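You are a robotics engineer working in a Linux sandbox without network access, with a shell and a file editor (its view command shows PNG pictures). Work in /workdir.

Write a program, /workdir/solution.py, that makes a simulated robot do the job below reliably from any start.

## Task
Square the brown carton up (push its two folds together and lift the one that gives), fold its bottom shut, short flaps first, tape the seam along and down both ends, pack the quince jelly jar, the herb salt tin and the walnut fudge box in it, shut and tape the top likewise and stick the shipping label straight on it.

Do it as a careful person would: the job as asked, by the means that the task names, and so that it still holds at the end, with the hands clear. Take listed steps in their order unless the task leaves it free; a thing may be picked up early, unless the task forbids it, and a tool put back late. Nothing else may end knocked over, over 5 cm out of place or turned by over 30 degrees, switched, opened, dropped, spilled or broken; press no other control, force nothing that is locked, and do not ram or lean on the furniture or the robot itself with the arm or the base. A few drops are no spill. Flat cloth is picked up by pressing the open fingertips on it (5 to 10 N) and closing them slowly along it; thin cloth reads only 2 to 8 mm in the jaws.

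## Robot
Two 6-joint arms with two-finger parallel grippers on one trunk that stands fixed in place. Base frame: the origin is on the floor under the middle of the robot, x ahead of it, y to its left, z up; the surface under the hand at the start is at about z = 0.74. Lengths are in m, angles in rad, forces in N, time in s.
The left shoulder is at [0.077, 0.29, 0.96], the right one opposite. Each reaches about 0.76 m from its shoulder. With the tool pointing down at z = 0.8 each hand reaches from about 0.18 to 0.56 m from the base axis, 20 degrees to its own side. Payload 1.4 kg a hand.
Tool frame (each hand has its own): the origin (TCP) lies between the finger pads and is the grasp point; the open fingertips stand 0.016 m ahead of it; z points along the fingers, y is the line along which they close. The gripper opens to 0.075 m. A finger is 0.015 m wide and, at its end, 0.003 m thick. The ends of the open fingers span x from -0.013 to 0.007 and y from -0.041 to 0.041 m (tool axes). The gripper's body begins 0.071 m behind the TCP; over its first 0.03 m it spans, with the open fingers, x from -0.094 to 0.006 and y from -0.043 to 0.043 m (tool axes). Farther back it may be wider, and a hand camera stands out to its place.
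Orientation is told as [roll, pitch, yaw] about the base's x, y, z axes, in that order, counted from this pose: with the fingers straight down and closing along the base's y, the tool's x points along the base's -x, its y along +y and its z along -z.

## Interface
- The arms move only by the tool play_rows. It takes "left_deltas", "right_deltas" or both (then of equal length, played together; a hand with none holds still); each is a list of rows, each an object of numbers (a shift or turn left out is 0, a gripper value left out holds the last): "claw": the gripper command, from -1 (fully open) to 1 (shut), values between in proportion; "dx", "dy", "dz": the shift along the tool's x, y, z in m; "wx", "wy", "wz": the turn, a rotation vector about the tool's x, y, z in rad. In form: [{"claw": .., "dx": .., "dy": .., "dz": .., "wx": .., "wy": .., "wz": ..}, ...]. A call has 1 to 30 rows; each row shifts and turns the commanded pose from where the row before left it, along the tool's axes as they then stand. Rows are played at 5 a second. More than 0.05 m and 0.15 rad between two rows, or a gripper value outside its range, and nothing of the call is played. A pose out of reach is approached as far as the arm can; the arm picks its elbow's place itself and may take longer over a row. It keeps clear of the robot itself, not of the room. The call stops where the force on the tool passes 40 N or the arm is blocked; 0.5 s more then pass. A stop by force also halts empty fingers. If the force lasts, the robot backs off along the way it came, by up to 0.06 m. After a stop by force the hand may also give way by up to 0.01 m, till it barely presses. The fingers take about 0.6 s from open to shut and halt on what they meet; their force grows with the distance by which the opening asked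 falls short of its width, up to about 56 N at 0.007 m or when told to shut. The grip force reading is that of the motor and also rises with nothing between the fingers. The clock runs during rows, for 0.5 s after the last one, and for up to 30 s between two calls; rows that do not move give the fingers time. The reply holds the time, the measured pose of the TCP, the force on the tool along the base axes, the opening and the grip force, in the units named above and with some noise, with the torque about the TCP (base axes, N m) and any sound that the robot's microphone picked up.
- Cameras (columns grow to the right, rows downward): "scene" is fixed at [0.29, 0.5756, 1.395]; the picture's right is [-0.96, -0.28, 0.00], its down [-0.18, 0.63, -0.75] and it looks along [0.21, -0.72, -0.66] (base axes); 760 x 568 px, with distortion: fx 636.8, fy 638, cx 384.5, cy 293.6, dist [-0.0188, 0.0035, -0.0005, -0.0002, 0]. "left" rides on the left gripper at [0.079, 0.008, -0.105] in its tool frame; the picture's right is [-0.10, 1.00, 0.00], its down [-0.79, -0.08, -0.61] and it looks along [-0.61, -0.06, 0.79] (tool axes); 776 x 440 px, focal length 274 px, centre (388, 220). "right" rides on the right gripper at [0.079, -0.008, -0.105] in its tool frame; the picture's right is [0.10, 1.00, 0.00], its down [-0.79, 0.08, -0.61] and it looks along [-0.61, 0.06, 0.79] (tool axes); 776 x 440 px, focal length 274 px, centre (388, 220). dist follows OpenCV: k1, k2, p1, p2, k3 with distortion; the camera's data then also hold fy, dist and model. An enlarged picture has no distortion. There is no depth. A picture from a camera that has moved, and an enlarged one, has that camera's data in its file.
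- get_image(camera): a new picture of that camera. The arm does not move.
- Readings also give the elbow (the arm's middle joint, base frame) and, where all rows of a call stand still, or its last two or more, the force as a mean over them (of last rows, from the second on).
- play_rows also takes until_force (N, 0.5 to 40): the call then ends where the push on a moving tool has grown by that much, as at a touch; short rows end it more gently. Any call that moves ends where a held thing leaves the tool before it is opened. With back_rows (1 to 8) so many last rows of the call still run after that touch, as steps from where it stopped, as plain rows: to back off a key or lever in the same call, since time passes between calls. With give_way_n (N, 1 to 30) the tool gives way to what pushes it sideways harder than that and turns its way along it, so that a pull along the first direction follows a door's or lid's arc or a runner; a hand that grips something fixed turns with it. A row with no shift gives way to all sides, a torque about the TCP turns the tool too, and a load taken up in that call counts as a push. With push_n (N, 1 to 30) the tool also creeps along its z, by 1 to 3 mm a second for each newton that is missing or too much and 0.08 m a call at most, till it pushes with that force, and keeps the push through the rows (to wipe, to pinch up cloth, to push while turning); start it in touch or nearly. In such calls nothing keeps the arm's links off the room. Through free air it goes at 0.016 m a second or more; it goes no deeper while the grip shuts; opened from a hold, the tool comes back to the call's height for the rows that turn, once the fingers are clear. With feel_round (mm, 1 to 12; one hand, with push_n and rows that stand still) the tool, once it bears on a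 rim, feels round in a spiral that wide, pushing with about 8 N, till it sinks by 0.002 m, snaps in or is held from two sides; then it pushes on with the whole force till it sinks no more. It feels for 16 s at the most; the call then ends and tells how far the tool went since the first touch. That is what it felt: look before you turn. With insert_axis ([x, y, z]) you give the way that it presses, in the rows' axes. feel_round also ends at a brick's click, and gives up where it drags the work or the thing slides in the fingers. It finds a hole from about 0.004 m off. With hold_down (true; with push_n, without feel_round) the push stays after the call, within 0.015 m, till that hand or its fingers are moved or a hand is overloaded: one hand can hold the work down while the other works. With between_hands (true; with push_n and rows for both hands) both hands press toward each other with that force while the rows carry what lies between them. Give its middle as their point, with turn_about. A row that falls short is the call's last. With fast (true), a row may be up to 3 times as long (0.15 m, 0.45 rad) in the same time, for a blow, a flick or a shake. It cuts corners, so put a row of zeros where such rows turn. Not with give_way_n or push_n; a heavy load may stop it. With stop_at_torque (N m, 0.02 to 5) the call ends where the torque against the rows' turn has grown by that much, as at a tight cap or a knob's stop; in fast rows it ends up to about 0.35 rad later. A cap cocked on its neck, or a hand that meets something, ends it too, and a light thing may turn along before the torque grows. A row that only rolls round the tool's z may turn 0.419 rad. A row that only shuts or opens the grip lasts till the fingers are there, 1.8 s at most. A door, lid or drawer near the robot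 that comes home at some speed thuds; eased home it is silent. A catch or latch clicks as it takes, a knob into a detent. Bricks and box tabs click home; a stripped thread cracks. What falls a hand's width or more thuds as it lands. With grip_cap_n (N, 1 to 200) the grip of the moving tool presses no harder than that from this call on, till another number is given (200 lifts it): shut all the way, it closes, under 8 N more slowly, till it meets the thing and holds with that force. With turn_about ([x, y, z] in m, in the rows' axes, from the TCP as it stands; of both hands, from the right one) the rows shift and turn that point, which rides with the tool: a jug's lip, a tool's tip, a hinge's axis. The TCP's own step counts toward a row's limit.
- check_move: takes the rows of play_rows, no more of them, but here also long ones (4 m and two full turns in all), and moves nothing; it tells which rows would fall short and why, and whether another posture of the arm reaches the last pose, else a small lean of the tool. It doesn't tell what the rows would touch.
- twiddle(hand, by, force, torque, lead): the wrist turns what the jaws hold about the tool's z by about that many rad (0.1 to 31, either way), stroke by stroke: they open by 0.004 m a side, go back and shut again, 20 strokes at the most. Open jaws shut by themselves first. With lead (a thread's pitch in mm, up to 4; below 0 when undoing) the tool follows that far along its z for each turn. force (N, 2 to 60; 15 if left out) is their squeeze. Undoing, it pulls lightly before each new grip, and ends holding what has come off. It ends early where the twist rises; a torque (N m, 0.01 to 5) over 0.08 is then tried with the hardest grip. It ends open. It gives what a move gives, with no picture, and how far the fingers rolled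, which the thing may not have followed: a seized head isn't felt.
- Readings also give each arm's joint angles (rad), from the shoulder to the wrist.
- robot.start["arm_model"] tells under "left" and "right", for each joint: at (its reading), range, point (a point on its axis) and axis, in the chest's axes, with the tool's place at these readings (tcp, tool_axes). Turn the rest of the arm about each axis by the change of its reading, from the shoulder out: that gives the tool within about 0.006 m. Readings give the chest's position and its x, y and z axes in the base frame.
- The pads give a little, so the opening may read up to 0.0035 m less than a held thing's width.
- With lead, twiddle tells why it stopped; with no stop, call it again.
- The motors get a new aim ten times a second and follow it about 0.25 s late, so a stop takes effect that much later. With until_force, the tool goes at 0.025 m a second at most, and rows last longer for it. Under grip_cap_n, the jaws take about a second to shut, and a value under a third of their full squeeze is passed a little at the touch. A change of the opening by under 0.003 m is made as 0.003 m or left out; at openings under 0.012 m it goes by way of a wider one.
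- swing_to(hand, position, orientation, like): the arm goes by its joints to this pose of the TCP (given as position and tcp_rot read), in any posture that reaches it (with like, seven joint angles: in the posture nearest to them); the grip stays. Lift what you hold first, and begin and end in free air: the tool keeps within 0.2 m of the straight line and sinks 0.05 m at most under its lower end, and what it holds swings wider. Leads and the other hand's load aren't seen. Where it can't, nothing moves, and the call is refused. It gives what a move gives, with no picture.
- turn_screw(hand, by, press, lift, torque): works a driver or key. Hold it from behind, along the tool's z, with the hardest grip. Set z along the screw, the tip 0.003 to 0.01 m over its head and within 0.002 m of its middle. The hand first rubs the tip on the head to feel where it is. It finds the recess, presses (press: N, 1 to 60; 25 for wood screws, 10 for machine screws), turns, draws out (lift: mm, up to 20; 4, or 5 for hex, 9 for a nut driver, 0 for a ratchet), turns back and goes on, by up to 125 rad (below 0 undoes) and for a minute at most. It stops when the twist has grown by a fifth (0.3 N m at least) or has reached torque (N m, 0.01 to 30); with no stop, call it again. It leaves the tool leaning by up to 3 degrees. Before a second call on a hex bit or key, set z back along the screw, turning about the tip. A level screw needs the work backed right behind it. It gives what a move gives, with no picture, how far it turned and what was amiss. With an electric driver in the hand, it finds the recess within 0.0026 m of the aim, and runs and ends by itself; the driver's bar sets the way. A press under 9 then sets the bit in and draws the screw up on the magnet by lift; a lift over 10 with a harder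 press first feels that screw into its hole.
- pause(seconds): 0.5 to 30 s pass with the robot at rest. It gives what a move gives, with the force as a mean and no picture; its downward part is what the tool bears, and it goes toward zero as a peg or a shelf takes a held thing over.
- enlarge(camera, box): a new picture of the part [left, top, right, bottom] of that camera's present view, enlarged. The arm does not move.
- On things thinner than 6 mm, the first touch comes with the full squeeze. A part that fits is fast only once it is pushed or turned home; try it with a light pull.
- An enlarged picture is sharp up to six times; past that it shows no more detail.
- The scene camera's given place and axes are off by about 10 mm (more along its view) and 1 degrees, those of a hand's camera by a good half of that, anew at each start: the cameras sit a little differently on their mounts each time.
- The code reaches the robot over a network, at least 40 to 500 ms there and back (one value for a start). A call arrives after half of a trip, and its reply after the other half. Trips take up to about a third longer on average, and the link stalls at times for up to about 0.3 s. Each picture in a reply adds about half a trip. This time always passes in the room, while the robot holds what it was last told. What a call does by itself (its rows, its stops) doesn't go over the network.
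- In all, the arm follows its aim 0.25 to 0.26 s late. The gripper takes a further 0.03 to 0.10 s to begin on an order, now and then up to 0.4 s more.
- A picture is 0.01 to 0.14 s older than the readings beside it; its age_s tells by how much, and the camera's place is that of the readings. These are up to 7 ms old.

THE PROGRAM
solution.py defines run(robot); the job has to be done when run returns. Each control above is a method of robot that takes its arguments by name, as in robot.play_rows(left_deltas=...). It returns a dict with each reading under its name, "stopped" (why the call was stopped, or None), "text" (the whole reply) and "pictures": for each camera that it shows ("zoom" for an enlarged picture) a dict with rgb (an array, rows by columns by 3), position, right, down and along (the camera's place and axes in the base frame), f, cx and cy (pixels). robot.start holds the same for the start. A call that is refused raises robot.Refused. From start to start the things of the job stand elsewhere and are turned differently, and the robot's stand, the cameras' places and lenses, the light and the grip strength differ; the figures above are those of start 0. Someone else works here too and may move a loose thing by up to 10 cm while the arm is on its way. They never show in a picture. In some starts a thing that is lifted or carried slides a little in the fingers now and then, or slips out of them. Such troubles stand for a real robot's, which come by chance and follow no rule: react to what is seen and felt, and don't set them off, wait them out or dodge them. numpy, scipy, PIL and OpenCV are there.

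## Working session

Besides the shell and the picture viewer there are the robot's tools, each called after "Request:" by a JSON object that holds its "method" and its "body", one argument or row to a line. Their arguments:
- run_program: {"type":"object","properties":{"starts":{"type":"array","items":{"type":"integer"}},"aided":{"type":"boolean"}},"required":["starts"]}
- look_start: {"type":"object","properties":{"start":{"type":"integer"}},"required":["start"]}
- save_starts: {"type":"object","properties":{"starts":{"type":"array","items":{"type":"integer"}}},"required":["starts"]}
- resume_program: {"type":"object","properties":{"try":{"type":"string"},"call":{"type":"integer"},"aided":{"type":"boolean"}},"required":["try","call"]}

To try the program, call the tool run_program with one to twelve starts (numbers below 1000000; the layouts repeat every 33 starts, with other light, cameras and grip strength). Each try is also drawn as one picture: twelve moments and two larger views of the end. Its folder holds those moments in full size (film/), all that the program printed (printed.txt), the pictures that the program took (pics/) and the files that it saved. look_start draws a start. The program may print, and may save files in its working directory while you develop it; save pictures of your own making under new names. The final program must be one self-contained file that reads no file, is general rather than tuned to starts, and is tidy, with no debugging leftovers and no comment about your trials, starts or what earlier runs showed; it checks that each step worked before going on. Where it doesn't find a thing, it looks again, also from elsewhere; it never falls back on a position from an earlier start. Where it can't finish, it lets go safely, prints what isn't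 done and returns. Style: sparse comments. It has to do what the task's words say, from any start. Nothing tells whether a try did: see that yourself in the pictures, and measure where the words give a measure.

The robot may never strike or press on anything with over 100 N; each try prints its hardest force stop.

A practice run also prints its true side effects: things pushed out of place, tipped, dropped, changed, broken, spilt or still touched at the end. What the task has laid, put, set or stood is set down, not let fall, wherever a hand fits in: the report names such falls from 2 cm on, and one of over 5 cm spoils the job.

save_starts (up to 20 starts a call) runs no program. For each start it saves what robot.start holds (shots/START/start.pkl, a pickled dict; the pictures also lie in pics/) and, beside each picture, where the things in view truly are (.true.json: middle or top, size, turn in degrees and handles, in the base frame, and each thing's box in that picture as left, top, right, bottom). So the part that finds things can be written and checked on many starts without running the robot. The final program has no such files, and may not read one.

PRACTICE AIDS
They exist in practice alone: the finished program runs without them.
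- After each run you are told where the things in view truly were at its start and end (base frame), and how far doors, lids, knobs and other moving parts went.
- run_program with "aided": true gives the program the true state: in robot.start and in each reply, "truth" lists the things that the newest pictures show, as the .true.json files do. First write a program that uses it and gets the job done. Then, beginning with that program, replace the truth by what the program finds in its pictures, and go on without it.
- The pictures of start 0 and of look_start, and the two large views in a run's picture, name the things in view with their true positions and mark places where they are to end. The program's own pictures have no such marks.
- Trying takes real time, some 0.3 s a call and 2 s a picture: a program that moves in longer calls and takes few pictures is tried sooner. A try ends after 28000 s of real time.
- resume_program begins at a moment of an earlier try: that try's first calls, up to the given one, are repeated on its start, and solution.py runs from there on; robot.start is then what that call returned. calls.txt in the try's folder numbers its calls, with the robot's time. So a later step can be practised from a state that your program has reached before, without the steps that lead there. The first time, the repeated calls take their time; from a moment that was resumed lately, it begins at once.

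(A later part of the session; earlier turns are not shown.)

Request:
{"method": "run_program", "body": {
  "starts": [34,38,44,46,47,48,49,54,55,58],
  "aided": true
}}

```text
start 34: the program ran to its end; ended at 1050 s after 590 calls; force stops 0; side effects: none; picture: runs/083_start34/film.png
truly, at the start (base frame, m): brown carton middle [0.445, -0.071, 0.742], turned -110.0 degrees; quince jelly jar middle [0.416, 0.13, 0.777], turned -100.0 degrees; brown carton inside top [0.401, -0.055, 0.816], turned -110.0 degrees; herb salt tin middle [0.387, 0.23, 0.77], turned -81.0 degrees; walnut fudge box middle [0.278, 0.198, 0.758], turned 121.0 degrees; shipping label middle [0.533, 0.115, 0.815], turned -71.0 degrees; brown carton back bottom flap middle [0.311, -0.176, 0.751], turned to 0.0 degrees (shut 90.0, open 0.0); brown carton front bottom flap middle [0.361, -0.04, 0.742], turned to 0.0 degrees (shut 90.0, open 0.0); brown carton right bottom flap middle [0.304, -0.208, 0.744], turned to -0.0 degrees (shut 90.0, open 0.0); brown carton left bottom flap middle [0.376, -0.011, 0.748], turned to 0.0 degrees (shut 90.0, open 0.0); brown carton back wall middle [0.396, -0.207, 0.751], turned to 178.0 degrees (shut 90.0, open 0.0); brown carton right wall middle [0.384, -0.238, 0.744], turned to 2.0 degrees (shut 90.0, open 0.0); brown carton left wall middle [0.457, -0.04, 0.748], turned to 2.0 degrees (shut 90.0, open 0.0); brown carton back top flap middle [0.48, -0.238, 0.751], turned to 0.0 degrees (shut 90.0, open 0.0); label stand middle [0.561, 0.125, 0.777], turned -71.0 degrees; brown carton front top flap middle [0.53, -0.102, 0.742], turned to 0.0 degrees (shut 90.0, open 0.0)
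truly, at the end (base frame, m): brown carton middle [0.432, -0.254, 0.795], turned 133.0 degrees; herb salt tin middle [0.311, -0.016, 0.77], turned -120.0 degrees; walnut fudge box middle [0.506, -0.175, 0.765], turned -47.0 degrees; shipping label middle [0.283, -0.033, 0.786], turned -55.0 degrees; brown carton front top flap middle [0.431, -0.254, 0.885], turned to -1.4 degrees (shut 90.0, open 0.0); brown carton right top flap middle [0.412, -0.123, 0.881], turned to 1.4 degrees (shut 90.0, open 0.0); brown carton right wall middle [0.411, -0.123, 0.795], turned to 87.5 degrees (shut 90.0, open 0.0); brown carton back top flap middle [0.536, -0.149, 0.885], turned to 0.9 degrees (shut 90.0, open 0.0); brown carton left top flap middle [0.557, -0.28, 0.881], turned to -1.2 degrees (shut 90.0, open 0.0); brown carton front bottom flap middle [0.459, -0.229, 0.742], turned to 90.2 degrees (shut 90.0, open 0.0); brown carton back wall middle [0.536, -0.148, 0.795], turned to 92.5 degrees (shut 90.0, open 0.0); brown carton left wall middle [0.557, -0.279, 0.795], turned to 87.5 degrees (shut 90.0, open 0.0)
truly, parts that move: brown carton back bottom flap turns from 90 (shut) to 0 (open) degrees: 0 at the start, -14.8 to 90.4 on the way, 90.2 at the end; brown carton front bottom flap turns from 90 (shut) to 0 (open) degrees: 0 at the start, -19.7 to 90.3 on the way, 90.2 at the end; brown carton right bottom flap turns from 90 (shut) to 0 (open) degrees: -0 at the start, -0 to 132.7 on the way, 89.9 at the end; brown carton left bottom flap turns from 90 (shut) to 0 (open) degrees: 0 at the start, -0.4 to 141.4 on the way, 89.9 at the end; brown carton back wall turns from 90 (shut) to 0 (open) degrees: 178 at the start, 45 to 178 on the way, 92.5 at the end; brown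 carton right wall turns from 90 (shut) to 0 (open) degrees: 2 at the start, 2 to 135 on the way, 87.5 at the end; brown carton left wall turns from 90 (shut) to 0 (open) degrees: 2 at the start, 2 to 135 on the way, 87.5 at the end; brown carton back top flap turns from 90 (shut) to 0 (open) degrees: 0 at the start, -0.8 to 1.6 on the way, 0.9 at the end

start 38: the program ran to its end; ended at 429 s after 255 calls; force stops 0; side effects: none; picture: runs/083_start38/film.png
truly, at the start (base frame, m): brown carton middle [0.521, -0.193, 0.742], turned -63.0 degrees; quince jelly jar middle [0.48, 0.084, 0.777], turned -100.0 degrees; brown carton inside top [0.479, -0.214, 0.816], turned -63.0 degrees; herb salt tin middle [0.509, 0.181, 0.77], turned -92.0 degrees; walnut fudge box middle [0.391, 0.123, 0.758], turned -75.0 degrees; shipping label middle [0.624, 0.106, 0.815], turned -102.0 degrees; brown carton left bottom flap middle [0.429, -0.202, 0.748], turned to 0.0 degrees (shut 90.0, open 0.0); brown carton front bottom flap middle [0.441, -0.233, 0.742], turned to 0.0 degrees (shut 90.0, open 0.0); brown carton left wall middle [0.506, -0.164, 0.748], turned to 2.0 degrees (shut 90.0, open 0.0); brown carton back bottom flap middle [0.506, -0.363, 0.751], turned to 0.0 degrees (shut 90.0, open 0.0); brown carton left top flap middle [0.583, -0.125, 0.748], turned to 0.0 degrees (shut 90.0, open 0.0); brown carton back wall middle [0.586, -0.322, 0.751], turned to 178.0 degrees (shut 90.0, open 0.0); brown carton front top flap middle [0.601, -0.152, 0.742], turned to 0.0 degrees (shut 90.0, open 0.0); brown carton back top flap middle [0.667, -0.282, 0.751], turned to 0.0 degrees (shut 90.0, open 0.0); red tape gun middle [0.552, -0.523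, 0.769], turned 23.0 degrees
truly, at the end (base frame, m): brown carton middle [0.467, -0.131, 0.866], turned 149.0 degrees; quince jelly jar middle [0.43, 0.259, 0.777], turned -79.0 degrees; brown carton inside top [0.429, -0.195, 0.913], turned 149.0 degrees; herb salt tin middle [0.509, 0.181, 0.77], turned -92.0 degrees; walnut fudge box middle [0.391, 0.123, 0.758], turned -75.0 degrees; shipping label middle [0.624, 0.106, 0.815], turned -102.0 degrees; brown carton back bottom flap middle [0.383, -0.257, 0.956], turned to -4.9 degrees (shut 90.0, open 0.0); brown carton right bottom flap middle [0.355, -0.152, 0.942], turned to 43.8 degrees (shut 90.0, open 0.0); brown carton back wall middle [0.384, -0.255, 0.866], turned to 93.1 degrees (shut 90.0, open 0.0); brown carton right wall middle [0.334, -0.138, 0.866], turned to 86.9 degrees (shut 90.0, open 0.0); brown carton front bottom flap middle [0.467, -0.131, 0.956], turned to -0.9 degrees (shut 90.0, open 0.0); brown carton left bottom flap middle [0.497, -0.235, 0.944], turned to 40.5 degrees (shut 90.0, open 0.0); brown carton right top flap middle [0.334, -0.137, 0.78], turned to -1.2 degrees (shut 90.0, open 0.0); brown carton back top flap middle [0.386, -0.251, 0.776], turned to 6.3 degrees (shut 90.0, open 0.0); brown carton left wall middle [0.517, -0.248, 0.866], turned to 86.9 degrees (shut 90.0, open 0.0); brown carton front top flap middle [0.466, -0.133, 0.776], turned to 4.1 degrees (shut 90.0, open 0.0)
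truly, parts that move: brown carton left bottom flap turns from 90 (shut) to 0 (open) degrees: 0 at the start, 0 to 80.3 on the way, 40.5 at the end; brown carton front bottom flap turns from 90 (shut) to 0 (open) degrees: 0 at the start, -16.9 to 3.9 on the way, -0.9 at the end; brown carton left wall turns from 90 (shut) to 0 (open) degrees: 2 at the start, 2 to 135 on the way, 86.9 at the end; brown carton back bottom flap turns from 90 (shut) to 0 (open) degrees: 0 at the start, -16.3 to 2.4 on the way, -4.9 at the end; brown carton left top flap turns from 90 (shut) to 0 (open) degrees: 0 at the start, -1.3 to 1.3 on the way, 1.2 at the end; brown carton back wall turns from 90 (shut) to 0 (open) degrees: 178 at the start, 45 to 178 on the way, 93.1 at the end; brown carton front top flap turns from 90 (shut) to 0 (open) degrees: 0 at the start, -0.3 to 16.2 on the way, 4.1 at the end; brown carton back top flap turns from 90 (shut) to 0 (open) degrees: 0 at the start, -4.2 to 20.1 on the way, 6.3 at the end

start 44: the program ran to its end; ended at 286 s after 154 calls; force stops 0; side effects: none; picture: runs/083_start44/film.png
truly, at the start (base frame, m): brown carton middle [0.408, -0.154, 0.742], turned -63.0 degrees; quince jelly jar middle [0.406, 0.098, 0.777], turned -67.0 degrees; brown carton inside top [0.366, -0.175, 0.816], turned -63.0 degrees; herb salt tin middle [0.418, 0.211, 0.77], turned -56.0 degrees; walnut fudge box middle [0.269, 0.144, 0.758], turned -151.0 degrees; shipping label middle [0.539, 0.139, 0.815], turned -92.0 degrees; brown carton left bottom flap middle [0.316, -0.164, 0.748], turned to 0.0 degrees (shut 90.0, open 0.0); brown carton front bottom flap middle [0.327, -0.195, 0.742], turned to 0.0 degrees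 (shut 90.0, open 0.0); brown carton left wall middle [0.393, -0.125, 0.748], turned to 2.0 degrees (shut 90.0, open 0.0); brown carton left top flap middle [0.47, -0.086, 0.748], turned to 0.0 degrees (shut 90.0, open 0.0); brown carton back bottom flap middle [0.393, -0.324, 0.751], turned to 0.0 degrees (shut 90.0, open 0.0); brown carton front top flap middle [0.488, -0.113, 0.742], turned to 0.0 degrees (shut 90.0, open 0.0); brown carton back wall middle [0.473, -0.283, 0.751], turned to 178.0 degrees (shut 90.0, open 0.0); brown carton right bottom flap middle [0.411, -0.351, 0.744], turned to -0.0 degrees (shut 90.0, open 0.0); label stand middle [0.568, 0.138, 0.777], turned -92.0 degrees; brown carton right wall middle [0.488, -0.313, 0.744], turned to 2.0 degrees (shut 90.0, open 0.0)
truly, at the end (base frame, m): brown carton middle [0.421, -0.067, 0.742], turned -75.0 degrees; quince jelly jar middle [0.329, 0.261, 0.777], turned -48.0 degrees; brown carton inside top [0.375, -0.079, 0.816], turned -75.0 degrees; herb salt tin middle [0.418, 0.211, 0.77], turned -56.0 degrees; walnut fudge box middle [0.269, 0.144, 0.758], turned -151.0 degrees; shipping label middle [0.539, 0.139, 0.815], turned -92.0 degrees; brown carton back bottom flap middle [0.371, -0.229, 0.762], turned to 0.3 degrees (shut 90.0, open 0.0); brown carton right bottom flap middle [0.383, -0.26, 0.75], turned to -0.0 degrees (shut 90.0, open 0.0); brown carton front bottom flap middle [0.334, -0.09, 0.742], turned to 0.4 degrees (shut 90.0, open 0.0); brown carton back wall middle [0.458, -0.206, 0.762], turned to 173.5 degrees (shut 90.0, open 0.0); brown carton left bottom flap middle [0.329, -0.057, 0.754], turned to 0.2 degrees (shut 90.0, open 0.0); brown carton right wall middle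 [0.467, -0.238, 0.75], turned to 6.5 degrees (shut 90.0, open 0.0); brown carton left wall middle [0.412, -0.034, 0.754], turned to 6.5 degrees (shut 90.0, open 0.0)
truly, parts that move: brown carton left bottom flap turns from 90 (shut) to 0 (open) degrees: 0 at the start, 0 to 0.3 on the way, 0.2 at the end; brown carton front bottom flap turns from 90 (shut) to 0 (open) degrees: 0 at the start, 0 to 0.6 on the way, 0.4 at the end; brown carton left wall turns from 90 (shut) to 0 (open) degrees: 2 at the start, 2 to 17.3 on the way, 6.5 at the end; brown carton left top flap turns from 90 (shut) to 0 (open) degrees: 0 at the start, 0 to 0 on the way, 0 at the end; brown carton back bottom flap turns from 90 (shut) to 0 (open) degrees: 0 at the start, 0 to 0.3 on the way, 0.3 at the end; brown carton front top flap turns from 90 (shut) to 0 (open) degrees: 0 at the start, 0 to 0.2 on the way, 0.2 at the end; brown carton back wall turns from 90 (shut) to 0 (open) degrees: 178 at the start, 162.7 to 178 on the way, 173.5 at the end; brown carton right bottom flap turns from 90 (shut) to 0 (open) degrees: -0 at the start, -0.5 to 0.9 on the way, -0 at the end

start 46: the program ran to its end; ended at 920 s after 607 calls; force stops 0; side effects: none; picture: runs/083_start46/film.png
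truly, at the start (base frame, m): brown carton middle [0.44, -0.147, 0.742], turned -117.0 degrees; quince jelly jar middle [0.431, 0.08, 0.777], turned -86.0 degrees; brown carton inside top [0.397, -0.126, 0.816], turned -117.0 degrees; herb salt tin middle [0.446, 0.167, 0.77], turned -89.0 degrees; walnut fudge box middle [0.323, 0.119, 0.758], turned -41.0 degrees; shipping label middle [0.547, 0.043, 0.815], turned -81.0 degrees; brown carton back bottom flap middle [0.294, -0.236, 0.751], turned to 0.0 degrees (shut 90.0, open 0.0); brown carton front bottom flap middle [0.359, -0.107, 0.742], turned to 0.0 degrees (shut 90.0, open 0.0); brown carton left bottom flap middle [0.377, -0.079, 0.748], turned to 0.0 degrees (shut 90.0, open 0.0); brown carton back wall middle [0.375, -0.277, 0.751], turned to 178.0 degrees (shut 90.0, open 0.0); brown carton left wall middle [0.454, -0.118, 0.748], turned to 2.0 degrees (shut 90.0, open 0.0); brown carton back top flap middle [0.455, -0.317, 0.751], turned to 0.0 degrees (shut 90.0, open 0.0); brown carton front top flap middle [0.52, -0.187, 0.742], turned to 0.0 degrees (shut 90.0, open 0.0); brown carton left top flap middle [0.531, -0.156, 0.748], turned to 0.0 degrees (shut 90.0, open 0.0); label stand middle [0.576, 0.047, 0.777], turned -81.0 degrees
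truly, at the end (base frame, m): brown carton middle [0.432, -0.252, 0.795], turned 132.0 degrees; walnut fudge box middle [0.512, -0.182, 0.765], turned 132.0 degrees; shipping label middle [0.516, -0.176, 0.85], turned -139.0 degrees; brown carton front top flap middle [0.46, -0.227, 0.848], turned to 90.2 degrees (shut 90.0, open 0.0); brown carton right top flap middle [0.441, -0.149, 0.844], turned to 90.0 degrees (shut 90.0, open 0.0); brown carton right wall middle [0.416, -0.121, 0.795], turned to 88.9 degrees (shut 90.0, open 0.0); brown carton back top flap middle [0.514, -0.175, 0.848], turned to 90.3 degrees (shut 90.0, open 0.0); brown carton left top flap middle [0.533, -0.254, 0.844], turned to 90.0 degrees (shut 90.0, open 0.0); brown carton right bottom flap middle [0.441, -0.149, 0.745], turned to 89.7 degrees (shut 90.0, open 0.0); brown carton left wall middle [0.558, -0.281, 0.795], turned to 88.9 degrees (shut 90.0, open 0.0); brown carton back wall middle [0.542, -0.151, 0.795], turned to 91.1 degrees (shut 90.0, open 0.0)
truly, parts that move: brown carton back bottom flap turns from 90 (shut) to 0 (open) degrees: 0 at the start, -14.7 to 90.3 on the way, 90 at the end; brown carton front bottom flap turns from 90 (shut) to 0 (open) degrees: 0 at the start, -20.3 to 90.3 on the way, 90 at the end; brown carton left bottom flap turns from 90 (shut) to 0 (open) degrees: 0 at the start, -0.8 to 145.3 on the way, 89.7 at the end; brown carton back wall turns from 90 (shut) to 0 (open) degrees: 178 at the start, 45 to 178 on the way, 91.1 at the end; brown carton left wall turns from 90 (shut) to 0 (open) degrees: 2 at the start, 2 to 135 on the way, 88.9 at the end; brown carton back top flap turns from 90 (shut) to 0 (open) degrees: 0 at the start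, -1.2 to 90.3 on the way, 90.3 at the end; brown carton front top flap turns from 90 (shut) to 0 (open) degrees: 0 at the start, -0.5 to 90.3 on the way, 90.2 at the end; brown carton left top flap turns from 90 (shut) to 0 (open) degrees: 0 at the start, -1.2 to 143.3 on the way, 90 at the end

start 47: the program ran to its end; ended at 1017 s after 608 calls; force stops 0; side effects: none; picture: runs/083_start47/film.png
truly, at the start (base frame, m): brown carton middle [0.438, -0.074, 0.742], turned -79.0 degrees; quince jelly jar middle [0.455, 0.098, 0.777], turned -113.0 degrees; brown carton inside top [0.391, -0.083, 0.816], turned -79.0 degrees; herb salt tin middle [0.482, 0.192, 0.77], turned -78.0 degrees; walnut fudge box middle [0.34, 0.183, 0.758], turned -23.0 degrees; shipping label middle [0.592, 0.167, 0.815], turned -99.0 degrees; brown carton left bottom flap middle [0.347, -0.058, 0.748], turned to 0.0 degrees (shut 90.0, open 0.0); brown carton front bottom flap middle [0.349, -0.091, 0.742], turned to 0.0 degrees (shut 90.0, open 0.0); brown carton left wall middle [0.432, -0.042, 0.748], turned to 2.0 degrees (shut 90.0, open 0.0); brown carton back bottom flap middle [0.376, -0.234, 0.751], turned to 0.0 degrees (shut 90.0, open 0.0); brown carton right bottom flap middle [0.386, -0.265, 0.744], turned to -0.0 degrees (shut 90.0, open 0.0); brown carton back wall middle [0.465, -0.217, 0.751], turned to 178.0 degrees (shut 90.0, open 0.0); brown carton left top flap middle [0.516, -0.026, 0.748], turned to 0.0 degrees (shut 90.0, open 0.0); brown carton front top flap middle [0.526, -0.058, 0.742], turned to 0.0 degrees (shut 90.0, open 0.0); brown carton right wall middle [0.471, -0.249, 0.744], turned to 2.0 degrees (shut 90.0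, open 0.0); brown carton back top flap middle [0.553, -0.2, 0.751], turned to 0.0 degrees (shut 90.0, open 0.0)
truly, at the end (base frame, m): brown carton middle [0.434, -0.253, 0.795], turned 134.0 degrees; shipping label middle [0.511, -0.174, 0.85], turned -136.0 degrees; brown carton front top flap middle [0.46, -0.227, 0.848], turned to 90.2 degrees (shut 90.0, open 0.0); brown carton right top flap middle [0.438, -0.15, 0.844], turned to 90.0 degrees (shut 90.0, open 0.0); brown carton right wall middle [0.412, -0.123, 0.795], turned to 88.9 degrees (shut 90.0, open 0.0); brown carton back top flap middle [0.513, -0.174, 0.848], turned to 90.3 degrees (shut 90.0, open 0.0); brown carton left top flap middle [0.534, -0.251, 0.844], turned to 90.0 degrees (shut 90.0, open 0.0); brown carton front bottom flap middle [0.46, -0.227, 0.742], turned to 90.0 degrees (shut 90.0, open 0.0); brown carton back wall middle [0.539, -0.148, 0.795], turned to 91.1 degrees (shut 90.0, open 0.0); brown carton left wall middle [0.561, -0.277, 0.795], turned to 88.9 degrees (shut 90.0, open 0.0); red tape gun middle [0.455, -0.439, 0.769], turned -16.0 degrees
truly, parts that move: brown carton left bottom flap turns from 90 (shut) to 0 (open) degrees: 0 at the start, -0.3 to 141.2 on the way, 89.8 at the end; brown carton front bottom flap turns from 90 (shut) to 0 (open) degrees: 0 at the start, -17.8 to 90.3 on the way, 90 at the end; brown carton left wall turns from 90 (shut) to 0 (open) degrees: 2 at the start, 2 to 135 on the way, 88.9 at the end; brown carton back bottom flap turns from 90 (shut) to 0 (open) degrees: 0 at the start, -16.8 to 90.3 on the way, 90 at the end; brown carton right bottom flap turns from 90 (shut) to 0 (open) degrees: -0 at the start, -0 to 128.3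 on the way, 89.7 at the end; brown carton back wall turns from 90 (shut) to 0 (open) degrees: 178 at the start, 45 to 178 on the way, 91.1 at the end; brown carton left top flap turns from 90 (shut) to 0 (open) degrees: 0 at the start, -1.4 to 139.9 on the way, 90 at the end; brown carton front top flap turns from 90 (shut) to 0 (open) degrees: 0 at the start, -2.1 to 90.3 on the way, 90.2 at the end

start 48: the program ran to its end; ended at 974 s after 615 calls; force stops 0; side effects: none; picture: runs/083_start48/film.png
truly, at the start (base frame, m): brown carton middle [0.488, -0.129, 0.742], turned -116.0 degrees; quince jelly jar middle [0.504, 0.052, 0.777], turned -75.0 degrees; brown carton inside top [0.446, -0.109, 0.816], turned -116.0 degrees; herb salt tin middle [0.504, 0.151, 0.77], turned -79.0 degrees; walnut fudge box middle [0.406, 0.082, 0.758], turned -73.0 degrees; shipping label middle [0.616, 0.069, 0.815], turned -98.0 degrees; brown carton back bottom flap middle [0.344, -0.22, 0.751], turned to 0.0 degrees (shut 90.0, open 0.0); brown carton right bottom flap middle [0.334, -0.252, 0.744], turned to -0.0 degrees (shut 90.0, open 0.0); brown carton front bottom flap middle [0.407, -0.09, 0.742], turned to 0.0 degrees (shut 90.0, open 0.0); brown carton left bottom flap middle [0.425, -0.062, 0.748], turned to 0.0 degrees (shut 90.0, open 0.0); brown carton back wall middle [0.425, -0.26, 0.751], turned to 178.0 degrees (shut 90.0, open 0.0); brown carton right wall middle [0.411, -0.289, 0.744], turned to 2.0 degrees (shut 90.0, open 0.0); brown carton left wall middle [0.503, -0.1, 0.748], turned to 2.0 degrees (shut 90.0, open 0.0); brown carton back top flap middle [0.506, -0.299, 0.751], turned to 0.0 degrees (shut 90.0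, open 0.0); brown carton right top flap middle [0.489, -0.326, 0.744], turned to -0.0 degrees (shut 90.0, open 0.0); brown carton front top flap middle [0.569, -0.168, 0.742], turned to 0.0 degrees (shut 90.0, open 0.0)
truly, at the end (base frame, m): brown carton middle [0.438, -0.255, 0.795], turned 133.0 degrees; shipping label middle [0.514, -0.18, 0.85], turned -137.0 degrees; brown carton front top flap middle [0.465, -0.231, 0.848], turned to 90.2 degrees (shut 90.0, open 0.0); brown carton right top flap middle [0.445, -0.153, 0.844], turned to 90.0 degrees (shut 90.0, open 0.0); brown carton right wall middle [0.419, -0.126, 0.795], turned to 89.0 degrees (shut 90.0, open 0.0); brown carton back top flap middle [0.518, -0.178, 0.848], turned to 90.3 degrees (shut 90.0, open 0.0); brown carton left top flap middle [0.538, -0.256, 0.844], turned to 90.0 degrees (shut 90.0, open 0.0); brown carton front bottom flap middle [0.465, -0.231, 0.742], turned to 90.0 degrees (shut 90.0, open 0.0); brown carton back wall middle [0.545, -0.153, 0.795], turned to 91.0 degrees (shut 90.0, open 0.0); brown carton left wall middle [0.564, -0.283, 0.795], turned to 89.0 degrees (shut 90.0, open 0.0)
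truly, parts that move: brown carton back bottom flap turns from 90 (shut) to 0 (open) degrees: 0 at the start, -18.6 to 90.3 on the way, 90 at the end; brown carton right bottom flap turns from 90 (shut) to 0 (open) degrees: -0 at the start, -0 to 137.3 on the way, 89.7 at the end; brown carton front bottom flap turns from 90 (shut) to 0 (open) degrees: 0 at the start, -15.7 to 90.3 on the way, 90 at the end; brown carton left bottom flap turns from 90 (shut) to 0 (open) degrees: 0 at the start, 0 to 139.7 on the way, 89.7 at the end; brown carton back wall turns from 90 (shut) to 0 (open) degrees: 178 at the start, 45 to 178 on the way, 91 at the end; brown carton right wall turns from 90 (shut) to 0 (open) degrees: 2 at the start, 2 to 135 on the way, 89 at the end; brown carton left wall turns from 90 (shut) to 0 (open) degrees: 2 at the start, 2 to 135 on the way, 89 at the end; brown carton back top flap turns from 90 (shut) to 0 (open) degrees: 0 at the start, -2.4 to 90.3 on the way, 90.3 at the end

start 49: the program ran to its end; ended at 1034 s after 621 calls; force stops 0; side effects: none; picture: runs/083_start49/film.png
truly, at the start (base frame, m): brown carton middle [0.504, -0.198, 0.742], turned -99.0 degrees; quince jelly jar middle [0.449, 0.02, 0.777], turned -95.0 degrees; brown carton inside top [0.458, -0.191, 0.816], turned -99.0 degrees; herb salt tin middle [0.415, 0.137, 0.77], turned -98.0 degrees; walnut fudge box middle [0.325, 0.097, 0.758], turned 109.0 degrees; shipping label middle [0.553, 0.039, 0.815], turned -109.0 degrees; brown carton front bottom flap middle [0.415, -0.185, 0.742], turned to 0.0 degrees (shut 90.0, open 0.0); brown carton left bottom flap middle [0.424, -0.153, 0.748], turned to 0.0 degrees (shut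 90.0, open 0.0); brown carton back bottom flap middle [0.394, -0.328, 0.751], turned to 0.0 degrees (shut 90.0, open 0.0); brown carton left wall middle [0.509, -0.166, 0.748], turned to 2.0 degrees (shut 90.0, open 0.0); brown carton back wall middle [0.483, -0.342, 0.751], turned to 178.0 degrees (shut 90.0, open 0.0); brown carton left top flap middle [0.594, -0.179, 0.748], turned to 0.0 degrees (shut 90.0, open 0.0); brown carton front top flap middle [0.593, -0.212, 0.742], turned to 0.0 degrees (shut 90.0, open 0.0); brown carton back top flap middle [0.572, -0.355, 0.751], turned to 0.0 degrees (shut 90.0, open 0.0); label stand middle [0.581, 0.03, 0.777], turned -109.0 degrees
truly, at the end (base frame, m): brown carton middle [0.436, -0.252, 0.795], turned 133.0 degrees; shipping label middle [0.523, -0.182, 0.85], turned -137.0 degrees; brown carton front top flap middle [0.463, -0.227, 0.848], turned to 90.2 degrees (shut 90.0, open 0.0); brown carton right top flap middle [0.442, -0.149, 0.844], turned to 90.0 degrees (shut 90.0, open 0.0); brown carton right wall middle [0.417, -0.122, 0.795], turned to 88.9 degrees (shut 90.0, open 0.0); brown carton back top flap middle [0.516, -0.174, 0.848], turned to 90.3 degrees (shut 90.0, open 0.0); brown carton left top flap middle [0.537, -0.252, 0.844], turned to 90.0 degrees (shut 90.0, open 0.0); brown carton back wall middle [0.543, -0.149, 0.795], turned to 91.1 degrees (shut 90.0, open 0.0); brown carton left wall middle [0.562, -0.279, 0.795], turned to 88.9 degrees (shut 90.0, open 0.0)
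truly, parts that move: brown carton front bottom flap turns from 90 (shut) to 0 (open) degrees: 0 at the start, -13.2 to 90.3 on the way, 90 at the end; brown carton left bottom flap turns from 90 (shut) to 0 (open) degrees: 0 at the start, 0 to 131.8 on the way, 89.7 at the end; brown carton back bottom flap turns from 90 (shut) to 0 (open) degrees: 0 at the start, -19.9 to 90.3 on the way, 90 at the end; brown carton left wall turns from 90 (shut) to 0 (open) degrees: 2 at the start, 2 to 135 on the way, 88.9 at the end; brown carton back wall turns from 90 (shut) to 0 (open) degrees: 178 at the start, 45 to 178 on the way, 91.1 at the end; brown carton left top flap turns from 90 (shut) to 0 (open) degrees: 0 at the start, -1 to 140.2 on the way, 90 at the end; brown carton front top flap turns from 90 (shut) to 0 (open) degrees: 0 at the start, 0 to 90.3 on the way, 90.2 at the end; brown carton back top flap turns from 90 (shut) to 0 (open) degrees: 0 at the start, -2.5 to 90.3 on the way, 90.3 at the end

start 54: the program ran to its end; ended at 922 s after 600 calls; force stops 0; side effects: none; picture: runs/083_start54/film.png
truly, at the start (base frame, m): brown carton middle [0.419, -0.021, 0.742], turned -63.0 degrees; quince jelly jar middle [0.451, 0.168, 0.777], turned -97.0 degrees; brown carton inside top [0.377, -0.043, 0.816], turned -63.0 degrees; herb salt tin middle [0.447, 0.287, 0.77], turned -112.0 degrees; walnut fudge box middle [0.327, 0.249, 0.758], turned -121.0 degrees; shipping label middle [0.565, 0.207, 0.815], turned -87.0 degrees; brown carton left bottom flap middle [0.328, -0.032, 0.748], turned to 0.0 degrees (shut 90.0, open 0.0); brown carton front bottom flap middle [0.339, -0.063, 0.742], turned to 0.0 degrees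 (shut 90.0, open 0.0); brown carton left wall middle [0.404, 0.008, 0.748], turned to 2.0 degrees (shut 90.0, open 0.0); brown carton back bottom flap middle [0.406, -0.191, 0.751], turned to 0.0 degrees (shut 90.0, open 0.0); brown carton left top flap middle [0.481, 0.048, 0.748], turned to 0.0 degrees (shut 90.0, open 0.0); brown carton front top flap middle [0.499, 0.02, 0.742], turned to 0.0 degrees (shut 90.0, open 0.0); brown carton back wall middle [0.486, -0.15, 0.751], turned to 178.0 degrees (shut 90.0, open 0.0); brown carton back top flap middle [0.566, -0.108, 0.751], turned to 0.0 degrees (shut 90.0, open 0.0); red tape gun middle [0.456, -0.344, 0.769], turned 10.0 degrees
truly, at the end (base frame, m): brown carton middle [0.443, -0.231, 0.795], turned 141.0 degrees; walnut fudge box middle [0.508, -0.145, 0.765], turned -42.0 degrees; shipping label middle [0.51, -0.147, 0.85], turned -128.0 degrees; brown carton front top flap middle [0.466, -0.202, 0.848], turned to 90.2 degrees (shut 90.0, open 0.0); brown carton right top flap middle [0.435, -0.129, 0.844], turned to 90.0 degrees (shut 90.0, open 0.0); brown carton right wall middle [0.406, -0.106, 0.795], turned to 89.4 degrees (shut 90.0, open 0.0); brown carton back top flap middle [0.512, -0.143, 0.848], turned to 90.3 degrees (shut 90.0, open 0.0); red tape gun middle [0.445, -0.349, 0.769], turned 10.0 degrees; brown carton right bottom flap middle [0.435, -0.129, 0.745], turned to 89.7 degrees (shut 90.0, open 0.0); brown carton back wall middle [0.535, -0.114, 0.795], turned to 90.6 degrees (shut 90.0, open 0.0); brown carton left wall middle [0.573, -0.239, 0.795], turned to 89.4 degrees (shut 90.0, open 0.0)
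truly, parts that move: brown carton left bottom flap turns from 90 (shut) to 0 (open) degrees: 0 at the start, 0 to 143.2 on the way, 89.7 at the end; brown carton front bottom flap turns from 90 (shut) to 0 (open) degrees: 0 at the start, -17.7 to 90.3 on the way, 90 at the end; brown carton left wall turns from 90 (shut) to 0 (open) degrees: 2 at the start, 2 to 135 on the way, 89.4 at the end; brown carton back bottom flap turns from 90 (shut) to 0 (open) degrees: 0 at the start, -16.7 to 90.3 on the way, 90 at the end; brown carton left top flap turns from 90 (shut) to 0 (open) degrees: 0 at the start, -0.8 to 139.6 on the way, 90 at the end; brown carton front top flap turns from 90 (shut) to 0 (open) degrees: 0 at the start, -0.3 to 90.3 on the way, 90.2 at the end; brown carton back wall turns from 90 (shut) to 0 (open) degrees: 178 at the start, 45 to 178 on the way, 90.6 at the end; brown carton back top flap turns from 90 (shut) to 0 (open) degrees: 0 at the start, -1 to 90.3 on the way, 90.3 at the end

start 55: the program ran to its end; ended at 1037 s after 665 calls; force stops 0; side effects: none; picture: runs/083_start55/film.png
truly, at the start (base frame, m): brown carton middle [0.478, -0.128, 0.742], turned -61.0 degrees; quince jelly jar middle [0.492, 0.051, 0.777], turned -103.0 degrees; brown carton inside top [0.436, -0.151, 0.816], turned -61.0 degrees; herb salt tin middle [0.483, 0.14, 0.77], turned -105.0 degrees; walnut fudge box middle [0.384, 0.078, 0.758], turned 113.0 degrees; shipping label middle [0.612, 0.091, 0.815], turned -119.0 degrees; brown carton left bottom flap middle [0.386, -0.141, 0.748], turned to 0.0 degrees (shut 90.0, open 0.0); brown carton front bottom flap middle [0.399, -0.171, 0.742], turned to 0.0 degrees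 (shut 90.0, open 0.0); brown carton left wall middle [0.462, -0.1, 0.748], turned to 2.0 degrees (shut 90.0, open 0.0); brown carton back bottom flap middle [0.468, -0.299, 0.751], turned to 0.0 degrees (shut 90.0, open 0.0); brown carton left top flap middle [0.538, -0.059, 0.748], turned to 0.0 degrees (shut 90.0, open 0.0); brown carton front top flap middle [0.557, -0.085, 0.742], turned to 0.0 degrees (shut 90.0, open 0.0); brown carton back wall middle [0.547, -0.256, 0.751], turned to 178.0 degrees (shut 90.0, open 0.0); brown carton back top flap middle [0.626, -0.213, 0.751], turned to 0.0 degrees (shut 90.0, open 0.0); label stand middle [0.637, 0.077, 0.777], turned -119.0 degrees
truly, at the end (base frame, m): brown carton middle [0.434, -0.252, 0.795], turned 133.0 degrees; walnut fudge box middle [0.507, -0.172, 0.765], turned -45.0 degrees; shipping label middle [0.511, -0.174, 0.85], turned -138.0 degrees; brown carton front top flap middle [0.46, -0.226, 0.848], turned to 90.2 degrees (shut 90.0, open 0.0); brown carton right top flap middle [0.439, -0.147, 0.844], turned to 89.9 degrees (shut 90.0, open 0.0); brown carton right wall middle [0.413, -0.121, 0.795], turned to 87.8 degrees (shut 90.0, open 0.0); brown carton back top flap middle [0.511, -0.171, 0.848], turned to 90.1 degrees (shut 90.0, open 0.0); brown carton left top flap middle [0.533, -0.251, 0.844], turned to 89.9 degrees (shut 90.0, open 0.0); brown carton right bottom flap middle [0.439, -0.147, 0.745], turned to 89.7 degrees (shut 90.0, open 0.0); brown carton left wall middle [0.559, -0.277, 0.795], turned to 87.8 degrees (shut 90.0, open 0.0); brown carton back wall middle [0.538, -0.146, 0.795], turned to 92.2 degrees (shut 90.0, open 0.0)
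truly, parts that move: brown carton left bottom flap turns from 90 (shut) to 0 (open) degrees: 0 at the start, 0 to 137.3 on the way, 89.7 at the end; brown carton front bottom flap turns from 90 (shut) to 0 (open) degrees: 0 at the start, -19.3 to 90.3 on the way, 90 at the end; brown carton left wall turns from 90 (shut) to 0 (open) degrees: 2 at the start, 2 to 135 on the way, 87.8 at the end; brown carton back bottom flap turns from 90 (shut) to 0 (open) degrees: 0 at the start, -14.9 to 90.3 on the way, 90 at the end; brown carton left top flap turns from 90 (shut) to 0 (open) degrees: 0 at the start, -0.9 to 134.6 on the way, 89.9 at the end; brown carton front top flap turns from 90 (shut) to 0 (open) degrees: 0 at the start, -0.1 to 90.4 on the way, 90.2 at the end; brown carton back wall turns from 90 (shut) to 0 (open) degrees: 178 at the start, 45 to 178 on the way, 92.2 at the end; brown carton back top flap turns from 90 (shut) to 0 (open) degrees: 0 at the start, -0.2 to 90.1 on the way, 90.1 at the end

start 58: the program ran to its end; ended at 949 s after 613 calls; force stops 0; side effects: none; picture: runs/083_start58/film.png
truly, at the start (base frame, m): brown carton middle [0.446, -0.051, 0.742], turned -60.0 degrees; quince jelly jar middle [0.437, 0.115, 0.777], turned -108.0 degrees; brown carton inside top [0.405, -0.075, 0.816], turned -60.0 degrees; herb salt tin middle [0.44, 0.205, 0.77], turned -112.0 degrees; walnut fudge box middle [0.332, 0.191, 0.758], turned -96.0 degrees; shipping label middle [0.599, 0.132, 0.815], turned -53.0 degrees; brown carton left bottom flap middle [0.355, -0.066, 0.748], turned to 0.0 degrees (shut 90.0, open 0.0); brown carton front bottom flap middle [0.368, -0.096, 0.742], turned to 0.0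 degrees (shut 90.0, open 0.0); brown carton left wall middle [0.429, -0.023, 0.748], turned to 2.0 degrees (shut 90.0, open 0.0); brown carton back bottom flap middle [0.441, -0.221, 0.751], turned to 0.0 degrees (shut 90.0, open 0.0); brown carton right bottom flap middle [0.461, -0.248, 0.744], turned to -0.0 degrees (shut 90.0, open 0.0); brown carton back wall middle [0.519, -0.176, 0.751], turned to 178.0 degrees (shut 90.0, open 0.0); brown carton left top flap middle [0.504, 0.021, 0.748], turned to 0.0 degrees (shut 90.0, open 0.0); brown carton right wall middle [0.536, -0.204, 0.744], turned to 2.0 degrees (shut 90.0, open 0.0); brown carton front top flap middle [0.524, -0.005, 0.742], turned to 0.0 degrees (shut 90.0, open 0.0); brown carton back top flap middle [0.597, -0.13, 0.751], turned to 0.0 degrees (shut 90.0, open 0.0)
truly, at the end (base frame, m): brown carton middle [0.433, -0.257, 0.795], turned 133.0 degrees; shipping label middle [0.514, -0.17, 0.85], turned -131.0 degrees; brown carton front top flap middle [0.46, -0.231, 0.848], turned to 90.2 degrees (shut 90.0, open 0.0); brown carton right top flap middle [0.438, -0.152, 0.844], turned to 89.9 degrees (shut 90.0, open 0.0); brown carton right wall middle [0.412, -0.126, 0.795], turned to 88.1 degrees (shut 90.0, open 0.0); brown carton back top flap middle [0.511, -0.177, 0.848], turned to 90.0 degrees (shut 90.0, open 0.0); brown carton left top flap middle [0.532, -0.256, 0.844], turned to 89.9 degrees (shut 90.0, open 0.0); brown carton front bottom flap middle [0.46, -0.231, 0.742], turned to 90.0 degrees (shut 90.0, open 0.0); brown carton back wall middle [0.538, -0.151, 0.795], turned to 91.9 degrees (shut 90.0, open 0.0); brown carton left wall middle [0.559, -0.282, 0.795], turned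 to 88.1 degrees (shut 90.0, open 0.0)
truly, parts that move: brown carton left bottom flap turns from 90 (shut) to 0 (open) degrees: 0 at the start, -0.4 to 143.8 on the way, 89.7 at the end; brown carton front bottom flap turns from 90 (shut) to 0 (open) degrees: 0 at the start, -19.5 to 90 on the way, 90 at the end; brown carton left wall turns from 90 (shut) to 0 (open) degrees: 2 at the start, 2 to 135 on the way, 88.1 at the end; brown carton back bottom flap turns from 90 (shut) to 0 (open) degrees: 0 at the start, -15.3 to 90.4 on the way, 90 at the end; brown carton right bottom flap turns from 90 (shut) to 0 (open) degrees: -0 at the start, -0 to 131.3 on the way, 89.7 at the end; brown carton back wall turns from 90 (shut) to 0 (open) degrees: 178 at the start, 45 to 178 on the way, 91.9 at the end; brown carton left top flap turns from 90 (shut) to 0 (open) degrees: 0 at the start, -1.5 to 146.1 on the way, 89.9 at the end; brown carton right wall turns from 90 (shut) to 0 (open) degrees: 2 at the start, 2 to 135 on the way, 88.1 at the end
```

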